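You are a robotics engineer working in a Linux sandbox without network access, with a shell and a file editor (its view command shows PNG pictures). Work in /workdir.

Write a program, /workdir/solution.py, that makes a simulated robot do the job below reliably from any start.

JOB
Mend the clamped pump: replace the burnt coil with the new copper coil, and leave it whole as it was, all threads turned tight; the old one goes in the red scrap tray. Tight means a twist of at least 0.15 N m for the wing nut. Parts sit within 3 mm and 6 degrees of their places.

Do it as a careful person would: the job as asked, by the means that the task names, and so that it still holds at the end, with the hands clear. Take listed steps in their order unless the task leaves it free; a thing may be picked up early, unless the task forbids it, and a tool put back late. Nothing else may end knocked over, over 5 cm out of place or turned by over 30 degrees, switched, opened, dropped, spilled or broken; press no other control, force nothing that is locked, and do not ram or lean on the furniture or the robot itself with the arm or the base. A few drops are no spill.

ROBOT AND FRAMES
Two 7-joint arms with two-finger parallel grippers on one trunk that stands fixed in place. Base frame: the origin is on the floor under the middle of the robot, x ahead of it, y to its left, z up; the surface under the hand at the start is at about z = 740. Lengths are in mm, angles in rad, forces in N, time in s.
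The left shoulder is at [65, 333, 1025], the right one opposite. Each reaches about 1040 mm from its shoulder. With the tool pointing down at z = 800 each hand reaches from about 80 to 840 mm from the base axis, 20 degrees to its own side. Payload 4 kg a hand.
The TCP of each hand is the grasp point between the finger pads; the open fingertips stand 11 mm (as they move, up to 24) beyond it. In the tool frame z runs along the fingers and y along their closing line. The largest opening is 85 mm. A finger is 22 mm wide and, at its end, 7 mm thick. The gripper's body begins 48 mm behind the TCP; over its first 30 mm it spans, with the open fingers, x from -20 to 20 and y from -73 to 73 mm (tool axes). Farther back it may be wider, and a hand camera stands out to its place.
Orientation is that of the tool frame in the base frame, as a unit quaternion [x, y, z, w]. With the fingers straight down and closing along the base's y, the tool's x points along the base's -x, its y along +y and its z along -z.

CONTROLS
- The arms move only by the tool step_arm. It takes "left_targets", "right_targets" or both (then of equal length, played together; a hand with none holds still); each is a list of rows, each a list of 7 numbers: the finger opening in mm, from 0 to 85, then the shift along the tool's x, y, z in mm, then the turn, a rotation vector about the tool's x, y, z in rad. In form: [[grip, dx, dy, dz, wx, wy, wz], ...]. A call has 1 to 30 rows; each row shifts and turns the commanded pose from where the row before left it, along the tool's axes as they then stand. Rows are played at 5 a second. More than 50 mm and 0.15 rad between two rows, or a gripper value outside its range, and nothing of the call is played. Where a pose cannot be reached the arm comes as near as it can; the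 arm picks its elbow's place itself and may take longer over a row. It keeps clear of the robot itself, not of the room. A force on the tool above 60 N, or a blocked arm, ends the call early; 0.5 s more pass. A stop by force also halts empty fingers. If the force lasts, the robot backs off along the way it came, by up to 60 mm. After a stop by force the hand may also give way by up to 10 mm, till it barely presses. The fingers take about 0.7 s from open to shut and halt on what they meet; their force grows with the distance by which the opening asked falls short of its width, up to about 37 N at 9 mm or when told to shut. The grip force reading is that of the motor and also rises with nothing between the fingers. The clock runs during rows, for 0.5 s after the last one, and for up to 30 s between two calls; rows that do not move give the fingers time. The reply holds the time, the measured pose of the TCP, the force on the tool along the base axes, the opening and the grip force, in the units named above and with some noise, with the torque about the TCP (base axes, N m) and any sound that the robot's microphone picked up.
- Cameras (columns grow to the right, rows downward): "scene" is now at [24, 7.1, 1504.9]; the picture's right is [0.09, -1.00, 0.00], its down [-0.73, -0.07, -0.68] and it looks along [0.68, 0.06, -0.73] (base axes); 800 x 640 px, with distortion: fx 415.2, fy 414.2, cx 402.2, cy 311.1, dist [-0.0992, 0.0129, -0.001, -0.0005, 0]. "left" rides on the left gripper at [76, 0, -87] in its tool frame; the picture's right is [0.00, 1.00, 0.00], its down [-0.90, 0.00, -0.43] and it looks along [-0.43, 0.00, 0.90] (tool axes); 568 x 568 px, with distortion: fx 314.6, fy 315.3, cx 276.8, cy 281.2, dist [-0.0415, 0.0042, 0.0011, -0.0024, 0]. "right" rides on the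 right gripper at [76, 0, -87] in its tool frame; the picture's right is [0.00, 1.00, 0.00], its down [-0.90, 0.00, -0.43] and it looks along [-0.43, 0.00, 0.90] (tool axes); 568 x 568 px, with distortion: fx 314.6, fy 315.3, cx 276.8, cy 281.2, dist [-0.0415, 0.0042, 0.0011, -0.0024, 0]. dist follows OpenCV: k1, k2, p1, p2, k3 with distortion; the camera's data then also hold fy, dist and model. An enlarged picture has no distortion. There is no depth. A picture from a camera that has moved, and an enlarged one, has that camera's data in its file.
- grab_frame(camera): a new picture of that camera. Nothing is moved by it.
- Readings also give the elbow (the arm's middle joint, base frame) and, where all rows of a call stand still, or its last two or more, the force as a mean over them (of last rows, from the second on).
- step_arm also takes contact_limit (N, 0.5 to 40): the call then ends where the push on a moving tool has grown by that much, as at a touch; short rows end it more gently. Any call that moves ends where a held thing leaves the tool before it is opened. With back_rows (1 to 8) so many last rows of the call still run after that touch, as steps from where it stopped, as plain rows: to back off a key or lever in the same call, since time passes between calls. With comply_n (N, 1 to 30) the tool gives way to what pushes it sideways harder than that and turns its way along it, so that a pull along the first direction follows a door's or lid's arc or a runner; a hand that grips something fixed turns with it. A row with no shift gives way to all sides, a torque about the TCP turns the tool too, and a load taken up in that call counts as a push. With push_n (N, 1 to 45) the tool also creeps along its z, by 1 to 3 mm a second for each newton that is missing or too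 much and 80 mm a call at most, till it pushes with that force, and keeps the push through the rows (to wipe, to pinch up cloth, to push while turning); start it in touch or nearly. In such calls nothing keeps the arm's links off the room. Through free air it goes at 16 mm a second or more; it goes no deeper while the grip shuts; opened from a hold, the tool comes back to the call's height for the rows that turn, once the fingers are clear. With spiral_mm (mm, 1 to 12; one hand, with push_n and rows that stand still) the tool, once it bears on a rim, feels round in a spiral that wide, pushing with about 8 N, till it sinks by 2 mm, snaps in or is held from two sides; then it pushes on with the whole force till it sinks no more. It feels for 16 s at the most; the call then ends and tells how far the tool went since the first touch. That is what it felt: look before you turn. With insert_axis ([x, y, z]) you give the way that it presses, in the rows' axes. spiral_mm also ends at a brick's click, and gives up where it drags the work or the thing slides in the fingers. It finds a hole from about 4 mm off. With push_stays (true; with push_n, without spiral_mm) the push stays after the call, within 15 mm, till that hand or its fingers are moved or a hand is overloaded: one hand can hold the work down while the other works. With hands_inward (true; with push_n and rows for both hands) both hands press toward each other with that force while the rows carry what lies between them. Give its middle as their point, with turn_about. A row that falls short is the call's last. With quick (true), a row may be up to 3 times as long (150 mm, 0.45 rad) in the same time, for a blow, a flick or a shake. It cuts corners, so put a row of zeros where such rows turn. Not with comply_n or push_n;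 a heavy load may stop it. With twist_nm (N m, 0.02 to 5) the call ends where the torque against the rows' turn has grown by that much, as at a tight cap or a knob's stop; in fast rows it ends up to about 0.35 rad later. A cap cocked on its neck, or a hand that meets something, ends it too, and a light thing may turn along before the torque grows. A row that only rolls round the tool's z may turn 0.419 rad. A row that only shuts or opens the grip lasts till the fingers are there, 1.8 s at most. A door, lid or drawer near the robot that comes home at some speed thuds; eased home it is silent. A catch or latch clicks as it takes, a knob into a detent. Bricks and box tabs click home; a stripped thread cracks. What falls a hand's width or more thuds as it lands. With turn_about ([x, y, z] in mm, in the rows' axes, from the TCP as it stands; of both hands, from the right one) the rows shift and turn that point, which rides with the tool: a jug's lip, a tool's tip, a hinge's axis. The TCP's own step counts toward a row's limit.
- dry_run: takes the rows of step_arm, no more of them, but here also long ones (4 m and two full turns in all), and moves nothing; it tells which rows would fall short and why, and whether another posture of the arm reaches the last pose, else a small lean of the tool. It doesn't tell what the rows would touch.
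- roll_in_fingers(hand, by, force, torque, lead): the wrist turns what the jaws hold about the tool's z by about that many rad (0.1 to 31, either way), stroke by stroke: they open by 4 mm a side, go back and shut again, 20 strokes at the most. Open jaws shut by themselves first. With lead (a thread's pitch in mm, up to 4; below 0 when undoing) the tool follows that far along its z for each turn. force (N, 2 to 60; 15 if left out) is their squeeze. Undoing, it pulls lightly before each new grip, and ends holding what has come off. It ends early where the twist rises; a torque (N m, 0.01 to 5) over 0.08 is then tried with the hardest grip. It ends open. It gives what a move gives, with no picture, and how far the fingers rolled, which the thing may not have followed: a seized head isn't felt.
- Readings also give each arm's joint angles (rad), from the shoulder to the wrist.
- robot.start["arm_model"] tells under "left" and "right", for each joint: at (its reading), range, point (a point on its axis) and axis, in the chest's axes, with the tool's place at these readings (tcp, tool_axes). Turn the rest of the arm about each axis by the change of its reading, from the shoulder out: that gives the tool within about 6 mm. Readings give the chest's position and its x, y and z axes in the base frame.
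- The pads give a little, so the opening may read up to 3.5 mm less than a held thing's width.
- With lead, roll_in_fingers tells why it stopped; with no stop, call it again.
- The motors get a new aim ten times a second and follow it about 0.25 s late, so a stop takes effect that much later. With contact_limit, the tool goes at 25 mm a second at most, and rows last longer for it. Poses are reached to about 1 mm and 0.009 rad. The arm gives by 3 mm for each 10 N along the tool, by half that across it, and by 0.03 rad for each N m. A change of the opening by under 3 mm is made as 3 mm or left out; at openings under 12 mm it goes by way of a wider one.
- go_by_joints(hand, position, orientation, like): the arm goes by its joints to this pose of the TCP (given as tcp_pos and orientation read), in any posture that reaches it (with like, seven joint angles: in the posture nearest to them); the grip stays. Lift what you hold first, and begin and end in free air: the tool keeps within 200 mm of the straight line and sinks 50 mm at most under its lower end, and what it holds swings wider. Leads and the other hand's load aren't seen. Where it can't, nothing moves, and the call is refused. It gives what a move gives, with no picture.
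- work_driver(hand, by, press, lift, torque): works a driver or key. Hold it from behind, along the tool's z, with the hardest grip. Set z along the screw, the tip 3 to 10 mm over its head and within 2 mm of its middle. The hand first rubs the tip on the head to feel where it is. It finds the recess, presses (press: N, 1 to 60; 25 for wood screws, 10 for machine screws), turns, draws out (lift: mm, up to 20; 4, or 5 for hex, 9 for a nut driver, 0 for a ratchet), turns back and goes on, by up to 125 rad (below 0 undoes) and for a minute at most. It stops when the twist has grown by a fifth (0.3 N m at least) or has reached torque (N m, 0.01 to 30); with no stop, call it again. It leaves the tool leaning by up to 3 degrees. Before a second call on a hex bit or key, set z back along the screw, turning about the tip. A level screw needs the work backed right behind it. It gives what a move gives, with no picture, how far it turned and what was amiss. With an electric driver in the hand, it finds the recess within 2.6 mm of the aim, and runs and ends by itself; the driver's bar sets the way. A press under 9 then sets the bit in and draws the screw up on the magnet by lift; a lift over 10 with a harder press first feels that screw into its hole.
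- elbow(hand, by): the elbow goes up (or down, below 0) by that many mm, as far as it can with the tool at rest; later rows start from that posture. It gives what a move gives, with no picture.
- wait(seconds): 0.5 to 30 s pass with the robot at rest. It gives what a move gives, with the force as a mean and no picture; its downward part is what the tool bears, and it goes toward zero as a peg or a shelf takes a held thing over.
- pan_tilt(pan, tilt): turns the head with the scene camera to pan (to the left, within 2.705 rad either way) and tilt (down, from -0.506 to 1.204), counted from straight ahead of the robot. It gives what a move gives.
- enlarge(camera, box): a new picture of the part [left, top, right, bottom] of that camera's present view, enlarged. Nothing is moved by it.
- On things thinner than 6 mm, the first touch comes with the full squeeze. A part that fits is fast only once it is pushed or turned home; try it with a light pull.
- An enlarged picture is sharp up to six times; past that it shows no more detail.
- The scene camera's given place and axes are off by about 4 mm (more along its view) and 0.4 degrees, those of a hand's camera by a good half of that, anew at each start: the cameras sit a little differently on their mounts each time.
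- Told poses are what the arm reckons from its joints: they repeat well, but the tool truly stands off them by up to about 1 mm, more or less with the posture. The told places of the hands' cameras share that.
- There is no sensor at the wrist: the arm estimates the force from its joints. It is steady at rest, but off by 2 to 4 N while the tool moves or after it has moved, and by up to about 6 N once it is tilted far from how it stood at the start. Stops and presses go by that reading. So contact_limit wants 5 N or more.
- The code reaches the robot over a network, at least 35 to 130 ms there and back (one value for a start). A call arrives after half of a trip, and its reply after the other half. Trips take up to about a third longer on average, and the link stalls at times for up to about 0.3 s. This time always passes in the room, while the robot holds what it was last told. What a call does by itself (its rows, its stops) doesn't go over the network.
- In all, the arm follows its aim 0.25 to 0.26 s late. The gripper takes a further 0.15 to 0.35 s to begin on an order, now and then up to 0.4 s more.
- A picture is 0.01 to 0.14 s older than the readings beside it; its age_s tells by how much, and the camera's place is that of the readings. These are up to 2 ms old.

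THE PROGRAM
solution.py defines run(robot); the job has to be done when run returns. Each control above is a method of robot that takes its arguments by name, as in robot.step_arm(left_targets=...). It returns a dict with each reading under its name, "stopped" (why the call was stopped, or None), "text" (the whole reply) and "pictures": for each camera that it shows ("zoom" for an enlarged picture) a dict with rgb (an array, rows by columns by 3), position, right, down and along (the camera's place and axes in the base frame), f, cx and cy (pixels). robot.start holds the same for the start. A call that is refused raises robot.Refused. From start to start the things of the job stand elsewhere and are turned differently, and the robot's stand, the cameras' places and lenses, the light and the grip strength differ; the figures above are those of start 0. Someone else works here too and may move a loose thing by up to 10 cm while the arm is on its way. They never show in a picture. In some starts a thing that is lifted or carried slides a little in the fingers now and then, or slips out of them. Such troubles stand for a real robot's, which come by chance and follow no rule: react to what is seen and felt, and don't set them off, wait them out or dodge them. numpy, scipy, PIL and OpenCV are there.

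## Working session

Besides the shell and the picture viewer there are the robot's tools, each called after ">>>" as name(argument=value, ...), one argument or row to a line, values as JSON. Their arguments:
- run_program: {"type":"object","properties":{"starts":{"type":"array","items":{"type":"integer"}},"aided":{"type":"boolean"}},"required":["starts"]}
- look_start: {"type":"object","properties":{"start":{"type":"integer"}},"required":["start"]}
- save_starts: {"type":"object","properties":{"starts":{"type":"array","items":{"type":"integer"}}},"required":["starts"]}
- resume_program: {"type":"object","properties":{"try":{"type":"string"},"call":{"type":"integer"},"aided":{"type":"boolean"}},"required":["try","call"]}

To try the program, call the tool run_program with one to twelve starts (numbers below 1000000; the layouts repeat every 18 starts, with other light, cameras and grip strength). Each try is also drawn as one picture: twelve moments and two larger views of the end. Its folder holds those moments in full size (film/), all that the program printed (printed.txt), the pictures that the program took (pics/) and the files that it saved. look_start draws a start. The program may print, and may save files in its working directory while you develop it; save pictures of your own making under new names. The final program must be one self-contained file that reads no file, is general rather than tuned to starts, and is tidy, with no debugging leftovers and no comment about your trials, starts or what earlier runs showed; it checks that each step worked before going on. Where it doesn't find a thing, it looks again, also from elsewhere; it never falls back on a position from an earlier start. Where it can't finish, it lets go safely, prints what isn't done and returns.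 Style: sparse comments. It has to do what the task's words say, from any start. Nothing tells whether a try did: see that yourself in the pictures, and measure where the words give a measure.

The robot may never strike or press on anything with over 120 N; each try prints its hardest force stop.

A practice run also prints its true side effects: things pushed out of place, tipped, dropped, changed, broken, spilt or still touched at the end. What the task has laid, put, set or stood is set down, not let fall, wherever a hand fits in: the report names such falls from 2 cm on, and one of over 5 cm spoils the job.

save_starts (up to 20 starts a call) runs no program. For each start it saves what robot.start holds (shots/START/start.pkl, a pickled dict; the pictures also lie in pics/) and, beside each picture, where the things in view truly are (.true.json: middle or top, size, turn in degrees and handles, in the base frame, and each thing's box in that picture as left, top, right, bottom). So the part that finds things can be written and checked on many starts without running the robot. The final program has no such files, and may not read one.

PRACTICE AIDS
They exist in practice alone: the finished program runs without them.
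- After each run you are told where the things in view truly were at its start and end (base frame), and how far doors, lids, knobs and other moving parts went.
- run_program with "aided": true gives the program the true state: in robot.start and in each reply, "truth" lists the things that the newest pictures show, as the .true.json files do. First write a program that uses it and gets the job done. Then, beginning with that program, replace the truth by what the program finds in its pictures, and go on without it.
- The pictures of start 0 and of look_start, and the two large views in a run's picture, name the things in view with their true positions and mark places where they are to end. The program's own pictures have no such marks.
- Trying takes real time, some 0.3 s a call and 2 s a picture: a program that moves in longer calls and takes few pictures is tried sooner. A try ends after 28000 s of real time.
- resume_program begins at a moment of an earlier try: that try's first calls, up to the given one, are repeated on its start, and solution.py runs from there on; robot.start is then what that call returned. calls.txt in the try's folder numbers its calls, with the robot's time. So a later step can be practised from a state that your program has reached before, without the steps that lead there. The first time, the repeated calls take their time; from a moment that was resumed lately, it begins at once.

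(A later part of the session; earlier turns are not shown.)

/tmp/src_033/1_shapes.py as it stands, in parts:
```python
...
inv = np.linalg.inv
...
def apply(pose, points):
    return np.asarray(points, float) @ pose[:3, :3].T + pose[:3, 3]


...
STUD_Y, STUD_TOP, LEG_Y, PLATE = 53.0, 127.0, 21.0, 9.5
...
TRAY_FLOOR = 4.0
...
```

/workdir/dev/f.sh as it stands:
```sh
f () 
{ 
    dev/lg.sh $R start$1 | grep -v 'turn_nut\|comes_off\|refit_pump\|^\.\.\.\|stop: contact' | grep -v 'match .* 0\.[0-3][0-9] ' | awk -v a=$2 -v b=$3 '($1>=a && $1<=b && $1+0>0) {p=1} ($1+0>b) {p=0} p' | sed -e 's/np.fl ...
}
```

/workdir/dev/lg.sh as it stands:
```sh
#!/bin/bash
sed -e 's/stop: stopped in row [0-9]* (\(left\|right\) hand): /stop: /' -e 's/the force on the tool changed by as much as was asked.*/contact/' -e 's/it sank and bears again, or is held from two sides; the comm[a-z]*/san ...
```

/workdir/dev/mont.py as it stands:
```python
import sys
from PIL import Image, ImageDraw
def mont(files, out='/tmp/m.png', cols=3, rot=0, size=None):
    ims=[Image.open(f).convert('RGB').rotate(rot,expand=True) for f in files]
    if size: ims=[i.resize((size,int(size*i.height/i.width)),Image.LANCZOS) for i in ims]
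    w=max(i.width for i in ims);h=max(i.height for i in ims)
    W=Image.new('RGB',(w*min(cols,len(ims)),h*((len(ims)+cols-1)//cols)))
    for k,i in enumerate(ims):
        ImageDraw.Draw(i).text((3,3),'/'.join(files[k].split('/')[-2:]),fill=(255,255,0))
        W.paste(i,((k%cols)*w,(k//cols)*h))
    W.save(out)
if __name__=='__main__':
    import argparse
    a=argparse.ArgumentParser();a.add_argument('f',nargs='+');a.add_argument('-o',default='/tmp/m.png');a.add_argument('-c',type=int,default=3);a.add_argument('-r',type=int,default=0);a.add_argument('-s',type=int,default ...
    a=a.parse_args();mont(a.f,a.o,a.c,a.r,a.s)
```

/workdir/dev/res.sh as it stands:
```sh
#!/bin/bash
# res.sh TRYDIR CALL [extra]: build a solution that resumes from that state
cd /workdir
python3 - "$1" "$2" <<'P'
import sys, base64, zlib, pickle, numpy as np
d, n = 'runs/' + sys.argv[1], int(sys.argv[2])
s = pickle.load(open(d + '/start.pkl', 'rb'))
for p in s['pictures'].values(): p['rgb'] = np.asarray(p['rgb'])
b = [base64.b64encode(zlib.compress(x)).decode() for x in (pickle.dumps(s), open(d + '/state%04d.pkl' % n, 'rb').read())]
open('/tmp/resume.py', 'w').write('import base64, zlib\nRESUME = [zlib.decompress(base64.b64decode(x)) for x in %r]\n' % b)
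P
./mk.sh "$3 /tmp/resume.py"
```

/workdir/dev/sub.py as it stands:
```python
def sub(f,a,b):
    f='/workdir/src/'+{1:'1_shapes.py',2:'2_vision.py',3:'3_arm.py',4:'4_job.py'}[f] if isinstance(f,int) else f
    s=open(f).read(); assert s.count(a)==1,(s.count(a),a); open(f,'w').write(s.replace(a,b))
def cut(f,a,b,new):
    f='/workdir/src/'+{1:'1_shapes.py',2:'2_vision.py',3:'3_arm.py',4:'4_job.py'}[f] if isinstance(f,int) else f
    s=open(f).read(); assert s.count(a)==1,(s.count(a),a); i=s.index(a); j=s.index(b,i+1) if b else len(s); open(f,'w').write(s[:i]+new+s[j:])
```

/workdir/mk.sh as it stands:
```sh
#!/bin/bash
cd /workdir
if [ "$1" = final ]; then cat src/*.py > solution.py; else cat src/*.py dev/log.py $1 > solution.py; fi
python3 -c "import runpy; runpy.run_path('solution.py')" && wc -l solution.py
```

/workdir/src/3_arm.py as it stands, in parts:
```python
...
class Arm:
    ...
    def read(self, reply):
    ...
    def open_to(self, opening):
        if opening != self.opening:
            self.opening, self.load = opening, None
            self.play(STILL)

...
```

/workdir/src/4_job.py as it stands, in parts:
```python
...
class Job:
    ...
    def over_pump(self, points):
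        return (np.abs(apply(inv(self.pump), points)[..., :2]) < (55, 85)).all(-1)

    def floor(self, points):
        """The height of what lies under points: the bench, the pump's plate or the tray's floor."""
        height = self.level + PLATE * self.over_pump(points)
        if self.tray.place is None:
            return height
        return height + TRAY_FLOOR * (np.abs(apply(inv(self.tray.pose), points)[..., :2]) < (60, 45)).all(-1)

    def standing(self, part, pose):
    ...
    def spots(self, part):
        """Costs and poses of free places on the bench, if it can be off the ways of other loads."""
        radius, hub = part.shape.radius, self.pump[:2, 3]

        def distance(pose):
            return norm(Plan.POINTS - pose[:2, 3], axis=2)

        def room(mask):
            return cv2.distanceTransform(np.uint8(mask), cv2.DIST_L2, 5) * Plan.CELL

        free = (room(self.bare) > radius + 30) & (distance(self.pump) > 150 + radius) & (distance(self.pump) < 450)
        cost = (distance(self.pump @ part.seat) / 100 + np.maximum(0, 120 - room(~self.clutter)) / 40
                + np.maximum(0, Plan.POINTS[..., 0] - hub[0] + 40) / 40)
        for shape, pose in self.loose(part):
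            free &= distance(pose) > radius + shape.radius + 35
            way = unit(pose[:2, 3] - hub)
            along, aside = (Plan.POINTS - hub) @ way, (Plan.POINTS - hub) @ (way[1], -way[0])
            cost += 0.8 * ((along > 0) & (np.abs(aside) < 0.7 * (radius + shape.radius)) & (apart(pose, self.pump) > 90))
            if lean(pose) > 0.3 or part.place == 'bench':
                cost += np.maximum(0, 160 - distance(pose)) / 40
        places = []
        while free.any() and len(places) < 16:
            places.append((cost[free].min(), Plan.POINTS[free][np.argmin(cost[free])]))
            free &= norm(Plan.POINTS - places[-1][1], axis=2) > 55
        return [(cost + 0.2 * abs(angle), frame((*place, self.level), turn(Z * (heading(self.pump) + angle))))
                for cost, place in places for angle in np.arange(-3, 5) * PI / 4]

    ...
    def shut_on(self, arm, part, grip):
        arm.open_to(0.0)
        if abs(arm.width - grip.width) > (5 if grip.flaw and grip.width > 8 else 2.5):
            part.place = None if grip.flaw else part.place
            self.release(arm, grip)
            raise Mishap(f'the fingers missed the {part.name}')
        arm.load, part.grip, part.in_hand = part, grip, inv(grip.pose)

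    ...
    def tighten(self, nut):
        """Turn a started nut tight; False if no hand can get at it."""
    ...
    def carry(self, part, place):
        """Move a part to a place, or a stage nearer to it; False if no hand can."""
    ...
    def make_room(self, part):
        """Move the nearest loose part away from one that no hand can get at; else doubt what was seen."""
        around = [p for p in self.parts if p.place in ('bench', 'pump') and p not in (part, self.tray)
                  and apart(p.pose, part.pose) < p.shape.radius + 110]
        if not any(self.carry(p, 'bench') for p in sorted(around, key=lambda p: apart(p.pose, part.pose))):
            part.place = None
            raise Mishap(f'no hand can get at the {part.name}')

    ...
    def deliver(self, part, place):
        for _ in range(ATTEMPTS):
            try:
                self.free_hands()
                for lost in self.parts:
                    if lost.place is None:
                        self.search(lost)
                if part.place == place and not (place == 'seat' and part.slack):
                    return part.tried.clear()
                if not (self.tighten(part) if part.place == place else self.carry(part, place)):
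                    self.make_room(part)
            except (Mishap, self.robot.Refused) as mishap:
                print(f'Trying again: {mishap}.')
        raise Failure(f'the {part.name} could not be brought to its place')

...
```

```bash
cd /workdir && cat > /tmp/e.py <<'EOF'
exec(open('/workdir/dev/sub.py').read())
sub(4, '''        arm.open_to(0.0)
        if abs(arm.width - grip.width) > (5 if grip.flaw and grip.width > 8 else 2.5):
''', '''        soft = part is self.ring
        arm.open_to(grip.width - 4 if soft else 0.0)
        if abs(arm.width - grip.width) > (5 if soft or grip.flaw and grip.width > 8 else 2.5):
''')
sub(4, '''    def floor(self, points):
        """The height of what lies under points: the bench, the pump's plate or the tray's floor."""
        height = self.level + PLATE * self.over_pump(points)
        if self.tray.place is None:
            return height
        return height + TRAY_FLOOR * (np.abs(apply(inv(self.tray.pose), points)[..., :2]) < (60, 45)).all(-1)
''', '''    def over_tray(self, points):
        return bool(self.tray.place) and (np.abs(apply(inv(self.tray.pose), points)[..., :2]) < (60, 45)).all(-1)

    def floor(self, points):
        """The height of what lies under points: the bench, the pump's plate or the tray's floor."""
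        return self.level + PLATE * self.over_pump(points) + TRAY_FLOOR * self.over_tray(points)
''')
sub(4, '''                if part.place == place and not (place == 'seat' and part.slack):
                    return part.tried.clear()
                if not (self.tighten(part) if part.place == place else self.carry(part, place)):
                    self.make_room(part)
''', '''                there = part.place == place and not (place == 'bench' and self.over_tray(part.middle))
                if there and not (place == 'seat' and part.slack):
                    return part.tried.clear()
                if not (self.tighten(part) if there else self.carry(part, place)):
                    self.make_room(part)
''')
sub(4, "cost += 0.8 * ((along > 0)", "cost += 1.5 * ((along > 0)")
EOF
python3 /tmp/e.py; cat > dev/exp4.py <<'EOF'

# ==== dev: take the ring off and put it back
def _exp(self):
    for n in range(3):
        self.deliver(self.ring, 'bench'); self.deliver(self.ring, 'seat')
    self.deliver(self.cover, 'seat')
Job.steps = lambda self: [('exp', functools.partial(_exp, self))]
EOF
dev/lg.sh 033 start53 | grep -A3 'deliver cover seat'; ls runs/033_start53 | grep state
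```

```text
 378 632.8 deliver cover seat
 378 632.8 plan cover -> 4 1 left w28.0 flaw 0.0 low 0 slant -0 roll 0 -> lean 0
 378 632.8 take left cover
 382 639.5 match COVER 0.83 (tint 0.92) [ 495.7 -174. 739.7] y-0.3 l0.0
state0010.pkl
state0121.pkl
state0215.pkl
state0233.pkl
state0251.pkl
state0269.pkl
state0272.pkl
state0292.pkl
state0312.pkl
state0325.pkl
state0331.pkl
state0353.pkl
state0374.pkl
state0378.pkl
state0403.pkl
state0425.pkl
state0523.pkl
state0546.pkl
state0651.pkl
```

```bash
cd /workdir && dev/res.sh 033_start53 378 dev/exp4.py
```

```text
1813 solution.py
```

>>> resume_program(
  try="033_start53",
  call=378,
  aided=true,
)

```text
start 53: the program ran to its end; ended at 1221 s after 364 calls; force stops 0; side effects: none; picture: runs/035_start53/film.png
truly, at the start (base frame, mm): copper coil middle [618.0, 71.0, 783.0], turned -90.0 degrees; new copper coil middle [475.0, 110.0, 759.0], turned 66.0 degrees; terminal bridge middle [618.0, 50.0, 807.0], turned -90.0 degrees; rotor housing middle [618.0, 50.0, 833.0], turned -90.0 degrees; seal ring middle [618.0, 50.0, 848.0], turned -90.0 degrees; volute cover middle [604.0, 50.0, 875.0], turned -90.0 degrees; wing nut middle [618.0, 103.0, 867.0], turned -90.0 degrees; wing nut middle [618.0, -3.0, 867.0], turned -90.0 degrees; burnt coil middle [618.0, 29.0, 783.0], turned -90.0 degrees; red scrap tray top [672.0, -111.0, 744.0], turned 120.0 degrees; rotor middle [638.0, 360.0, 824.0], turned -90.0 degrees; thumb nut middle [526.0, 423.0, 759.0], turned -90.0 degrees; link plug middle [638.0, 415.0, 766.0], turned -90.0 degrees; thumb nut middle [526.0, 473.0, 759.0], turned -90.0 degrees; spinner cap middle [581.0, 465.0, 763.0], turned -90.0 degrees; fan capacitor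 middle [706.0, 353.0, 767.0], turned -90.0 degrees
truly, at the end (base frame, mm): copper coil middle [618.0, 71.0, 783.0], turned -90.0 degrees; new copper coil middle [618.0, 29.0, 783.0], turned -90.0 degrees; terminal bridge middle [618.0, 50.0, 807.0], turned -90.0 degrees; rotor housing middle [617.0, 50.0, 833.0], turned -90.0 degrees; pump impeller middle [617.0, 49.0, 840.0], turned -88.0 degrees; seal ring middle [615.0, 50.0, 850.0], turned -102.0 degrees; volute cover middle [482.0, -173.0, 763.0], turned -90.0 degrees; wing nut middle [578.0, 238.0, 749.0], turned 135.0 degrees; wing nut middle [450.0, -60.0, 749.0], turned 135.0 degrees; burnt coil middle [673.0, -111.0, 763.0], turned -61.0 degrees; red scrap tray top [672.0, -111.0, 744.0], turned 120.0 degrees; thumb nut middle [526.0, 523.0, 759.0], turned -90.0 degrees; thumb nut middle [526.0, 473.0, 759.0], turned -90.0 degrees; thumb nut middle [526.0, 573.0, 759.0], turned -90.0 degrees; thumb nut middle [526.0, 423.0, 759.0], turned -90.0 degrees; spinner cap middle [581.0, 465.0, 763.0], turned -90.0 degrees
```

```bash
cd /workdir; R=035; source dev/f.sh; f 53 378 480 | grep -v 'match PUMP' | cut -c1-150 | head -64
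```

```text
378 deliver seal ring bench
378 plan seal ring -> 4 128 left w53.0 flaw 0.0 low 0 slant 0 roll 0 -> lean 0
378 take left seal ring
382 match RING 0.93 (tint 0.95) [618.5 48.5 844. ] y-0.3 l0.0
382 look left seal ring -> True [618.5 48.5 844. ] y-0.3 l0.0 TRUE [619.0, 50.0] foot 844.0 y0.0 t0
388 shut_on left seal ring -> 52.8 [618.1 48.3 866.8] j [ 0.4 0.9 -0.2 1. 0.1 1.2 1. ] TRUE [618.0, 50.0] foot 844.0 y0.0 t1
389 stop: the held thing left the tool; the commanded pose is now the 
391 TRUE SLIDE seal ring [ 0.2 0.4 -16.7] tilt 0 foot 844.0
391 lower left 6 -> gap 8.1 off [-0.9 0.3] TRUE [619.0, 50.0] foot 844.0 y0.0 t0
393 let_go left -> Mz -0.11
Trying again: the seal ring caught on something.
393 search seal ring
394 hunt_on_pump left seal ring
397 match RING 0.93 (tint 0.95) [618.7 48.4 844.1] y-16.0 l0.1
397 search seal ring -> seat [618.7 48.4 844.1] y-16.0 l0.1 TRUE [619.0, 50.0] foot 844.0 y0.0 t0
397 plan seal ring -> 4 128 left w53.0 flaw 0.0 low 0 slant -0 roll -0 -> lean 0
397 take left seal ring
401 match RING 0.93 (tint 0.95) [618.8 48.5 843.9] y-0.3 l0.1
401 look left seal ring -> True [618.8 48.5 843.9] y-0.3 l0.1 TRUE [619.0, 50.0] foot 844.0 y0.0 t0
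407 shut_on left seal ring -> 52.8 [618.4 48.5 866.4] j [ 0.4 0.9 -0.2 1. 0.1 1.2 1. ] TRUE [619.0, 50.0] foot 844.0 y0.0 t1
408 stop: the held thing left the tool; the commanded pose is now the 
410 TRUE SLIDE seal ring [ 0.2 -0.7 -22.8] tilt 0 foot 844.0
410 lower left 6 -> gap 7.2 off [ 0.5 -0.4] TRUE [619.0, 50.0] foot 844.0 y0.0 t0
412 let_go left -> Mz 0.05
Trying again: the seal ring caught on something.
412 search seal ring
413 hunt_on_pump left seal ring
416 match RING 0.94 (tint 0.95) [618.3 48.5 844. ] y-81.5 l0.2
416 search seal ring -> seat [618.3 48.5 844. ] y-81.5 l0.2 TRUE [619.0, 50.0] foot 844.0 y0.0 t0
416 plan seal ring -> 4 128 left w53.0 flaw 0.0 low 0 slant 0 roll -0 -> lean 0
416 take left seal ring
420 match RING 0.93 (tint 0.95) [618.2 48.6 843.9] y-0.3 l0.0
420 look left seal ring -> True [618.2 48.6 843.9] y-0.3 l0.0 TRUE [619.0, 50.0] foot 844.0 y0.0 t0
424 shut_on left seal ring -> 52.8 [617.8 48.6 866.4] j [ 0.5 0.9 0.1 1. -0.1 1.2 -0.4] TRUE [619.0, 49.0] foot 844.0 y0.0 t0
425 stop: the held thing left the tool; the commanded pose is now the 
427 TRUE SLIDE seal ring [ 0.2 -0.3 -25. ] tilt 0 foot 844.0
427 lower left 6 -> gap 7.0 off [-0. -0.5] TRUE [619.0, 49.0] foot 844.0 y0.0 t0
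429 let_go left -> Mz 0.19
Trying again: the seal ring caught on something.
429 search seal ring
430 hunt_on_pump left seal ring
433 match RING 0.92 (tint 0.95) [618.1 47.8 844.1] y-15.3 l0.2
433 search seal ring -> seat [618.1 47.8 844.1] y-15.3 l0.2 TRUE [619.0, 49.0] foot 844.0 y0.0 t0
433 plan seal ring -> 4 128 left w53.0 flaw 0.0 low 0 slant 0 roll -0 -> lean 0
433 take left seal ring
437 match RING 0.93 (tint 0.95) [618.3 47.8 844. ] y-0.1 l0.0
437 look left seal ring -> True [618.3 47.8 844. ] y-0.1 l0.0 TRUE [619.0, 49.0] foot 844.0 y0.0 t0
443 shut_on left seal ring -> 52.8 [617.6 47.4 866.1] j [ 0.4 0.9 -0.2 1. 0.2 1.2 1. ] TRUE [618.0, 49.0] foot 844.0 y0.0 t1
444 stop: the held thing left the tool; the commanded pose is now the 
446 TRUE SLIDE seal ring [ 0.7 -0.1 -16.4] tilt 0 foot 844.0
446 lower left 6 -> gap 7.2 off [-0.3 -0.7] TRUE [619.0, 49.0] foot 844.0 y0.0 t0
448 let_go left -> Mz 0.02
Trying again: the seal ring caught on something.
448 search seal ring
449 hunt_on_pump left seal ring
452 match RING 0.93 (tint 0.95) [618.4 47.7 844. ] y-16.2 l0.1
452 search seal ring -> seat [618.4 47.7 844. ] y-16.2 l0.1 TRUE [619.0, 49.0] foot 844.0 y0.0 t0
452 plan seal ring -> 4 128 left w53.0 flaw 0.0 low 0 slant -0 roll -0 -> lean 0
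452 take left seal ring
456 match RING 0.93 (tint 0.95) [618.2 48.1 843.9] y-0.3 l0.0
456 look left seal ring -> True [618.2 48.1 843.9] y-0.3 l0.0 TRUE [619.0, 49.0] foot 844.0 y0.0 t0
462 shut_on left seal ring -> 52.8 [617.8 47.4 865.7] j [ 0.4 0.9 -0.2 1. 0.2 1.2 1. ] TRUE [618.0, 49.0] foot 844.0 y0.0 t1
463 stop: the held thing left the tool; the commanded pose is now the 
465 TRUE SLIDE seal ring [ -0.2 1.4 -14.7] tilt 0 foot 844.0
```

```bash
cd /workdir && sed -i 's/arm.open_to(grip.width - 4 if soft else 0.0)/arm.open_to(grip.width - 1.5 if soft else 0.0)/' src/4_job.py && cat > dev/exp4.py <<'EOF'

# ==== dev: take the ring off and put it back
ATTEMPTS = 4
def _exp(self):
    for n in range(2):
        self.deliver(self.ring, 'bench'); self.deliver(self.ring, 'seat')
Job.steps = lambda self: [('exp', functools.partial(_exp, self))]
EOF
dev/res.sh 033_start53 378 dev/exp4.py; uptime
```

```text
1813 solution.py
 15:40:11 up 14:50,  0 users,  load average: 0.01, 0.07, 0.08
```

>>> resume_program(
  try="033_start53",
  call=378,
  aided=true,
)

```text
start 53: the program ran to its end; ended at 792 s after 85 calls; force stops 0; side effects: none; picture: runs/036_start53/film.png
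truly, at the start (base frame, mm): copper coil middle [618.0, 71.0, 783.0], turned -90.0 degrees; new copper coil middle [475.0, 110.0, 759.0], turned 66.0 degrees; terminal bridge middle [618.0, 50.0, 807.0], turned -90.0 degrees; rotor housing middle [618.0, 50.0, 833.0], turned -90.0 degrees; seal ring middle [618.0, 50.0, 848.0], turned -90.0 degrees; volute cover middle [604.0, 50.0, 875.0], turned -90.0 degrees; wing nut middle [618.0, 103.0, 867.0], turned -90.0 degrees; wing nut middle [618.0, -3.0, 867.0], turned -90.0 degrees; burnt coil middle [618.0, 29.0, 783.0], turned -90.0 degrees; red scrap tray top [672.0, -111.0, 744.0], turned 120.0 degrees; rotor middle [638.0, 360.0, 824.0], turned -90.0 degrees; thumb nut middle [526.0, 423.0, 759.0], turned -90.0 degrees; link plug middle [638.0, 415.0, 766.0], turned -90.0 degrees; thumb nut middle [526.0, 473.0, 759.0], turned -90.0 degrees; spinner cap middle [581.0, 465.0, 763.0], turned -90.0 degrees; fan capacitor middle [706.0, 353.0, 767.0], turned -90.0 degrees
truly, at the end (base frame, mm): copper coil middle [618.0, 71.0, 783.0], turned -90.0 degrees; new copper coil middle [618.0, 29.0, 783.0], turned -90.0 degrees; terminal bridge middle [618.0, 50.0, 807.0], turned -90.0 degrees; rotor housing middle [619.0, 50.0, 833.0], turned -90.0 degrees; pump impeller middle [619.0, 50.0, 840.0], turned -90.0 degrees; seal ring middle [619.0, 50.0, 848.0], turned -91.0 degrees; volute cover middle [482.0, -173.0, 763.0], turned -90.0 degrees; wing nut middle [578.0, 238.0, 749.0], turned 135.0 degrees; wing nut middle [450.0, -60.0, 749.0], turned 135.0 degrees; burnt coil middle [673.0, -111.0, 763.0], turned -61.0 degrees; red scrap tray top [672.0, -111.0, 744.0], turned 120.0 degrees; thumb nut middle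 [526.0, 523.0, 759.0], turned -90.0 degrees; thumb nut middle [526.0, 473.0, 759.0], turned -90.0 degrees; thumb nut middle [526.0, 573.0, 759.0], turned -90.0 degrees; thumb nut middle [526.0, 423.0, 759.0], turned -90.0 degrees; spinner cap middle [581.0, 465.0, 763.0], turned -90.0 degrees
```

```bash
cd /workdir; R=036; source dev/f.sh; f 53 378 480 | grep -v 'match' | cut -c1-150 | head -64; python3 dev/mont.py runs/036_start53/v038[0-9].jpg runs/036_start53/v039*.jpg -c 4 -s 420 -o /tmp/m.png
```

```text
378 deliver seal ring bench
378 plan seal ring -> 4 128 left w53.0 flaw 0.0 low 0 slant 0 roll 0 -> lean 0
378 take left seal ring
382 look left seal ring -> True [618.4 48.3 843.9] y-0.2 l0.1 TRUE [619.0, 50.0] foot 844.0 y0.0 t0
388 shut_on left seal ring -> 52.8 [618.8 47.9 866.4] j [ 0.4 0.9 -0.2 1. 0.1 1.2 1. ] TRUE [619.0, 50.0] foot 844.0 y0.0 t0
389 set_down left bench
390 TRUE SLIDE seal ring [ 0.4 0.1 21. ] tilt 0 foot 844.0
391 TRUE SLIDE seal ring [ -52.1 -222.9 1.3] tilt 0 foot 844.0
392 TRUE SLIDE seal ring [ 0.4 -1.1 -119. ] tilt 0 foot 844.0
393 look_at_load left -> False slid [0. 0. 0.] [0. 0. 0.] [394.4 -2.8 778.8] y0.0 l0.4 TRUE [619.0, 50.0] foot 844.0 y-1.0 t0
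394 TRUE SLIDE seal ring [ -1.6 1.3 -29.2] tilt 0 foot 844.0
395 TRUE SLIDE seal ring [ 0.4 0.1 -11. ] tilt 0 foot 844.0
395 lower left 5 -> gap -1.4 off [ 0.6 -0.3] TRUE [619.0, 50.0] foot 844.0 y-1.0 t0
397 let_go left bench -> Mz 0.09
398 look left seal ring -> False [395.6 -2.8 738.4] y-0.5 l0.0 TRUE [619.0, 50.0] foot 844.0 y-1.0 t0
398 search seal ring
434 calibrate right -> [620.3 49.3 739.8] y-0.2 l0.0 level 739.5 [1.1 0. 0.2] [ 2.7 0.1 -1.2]
Stopped: the seal ring is nowhere to be seen. Not done: exp.
463 END
```

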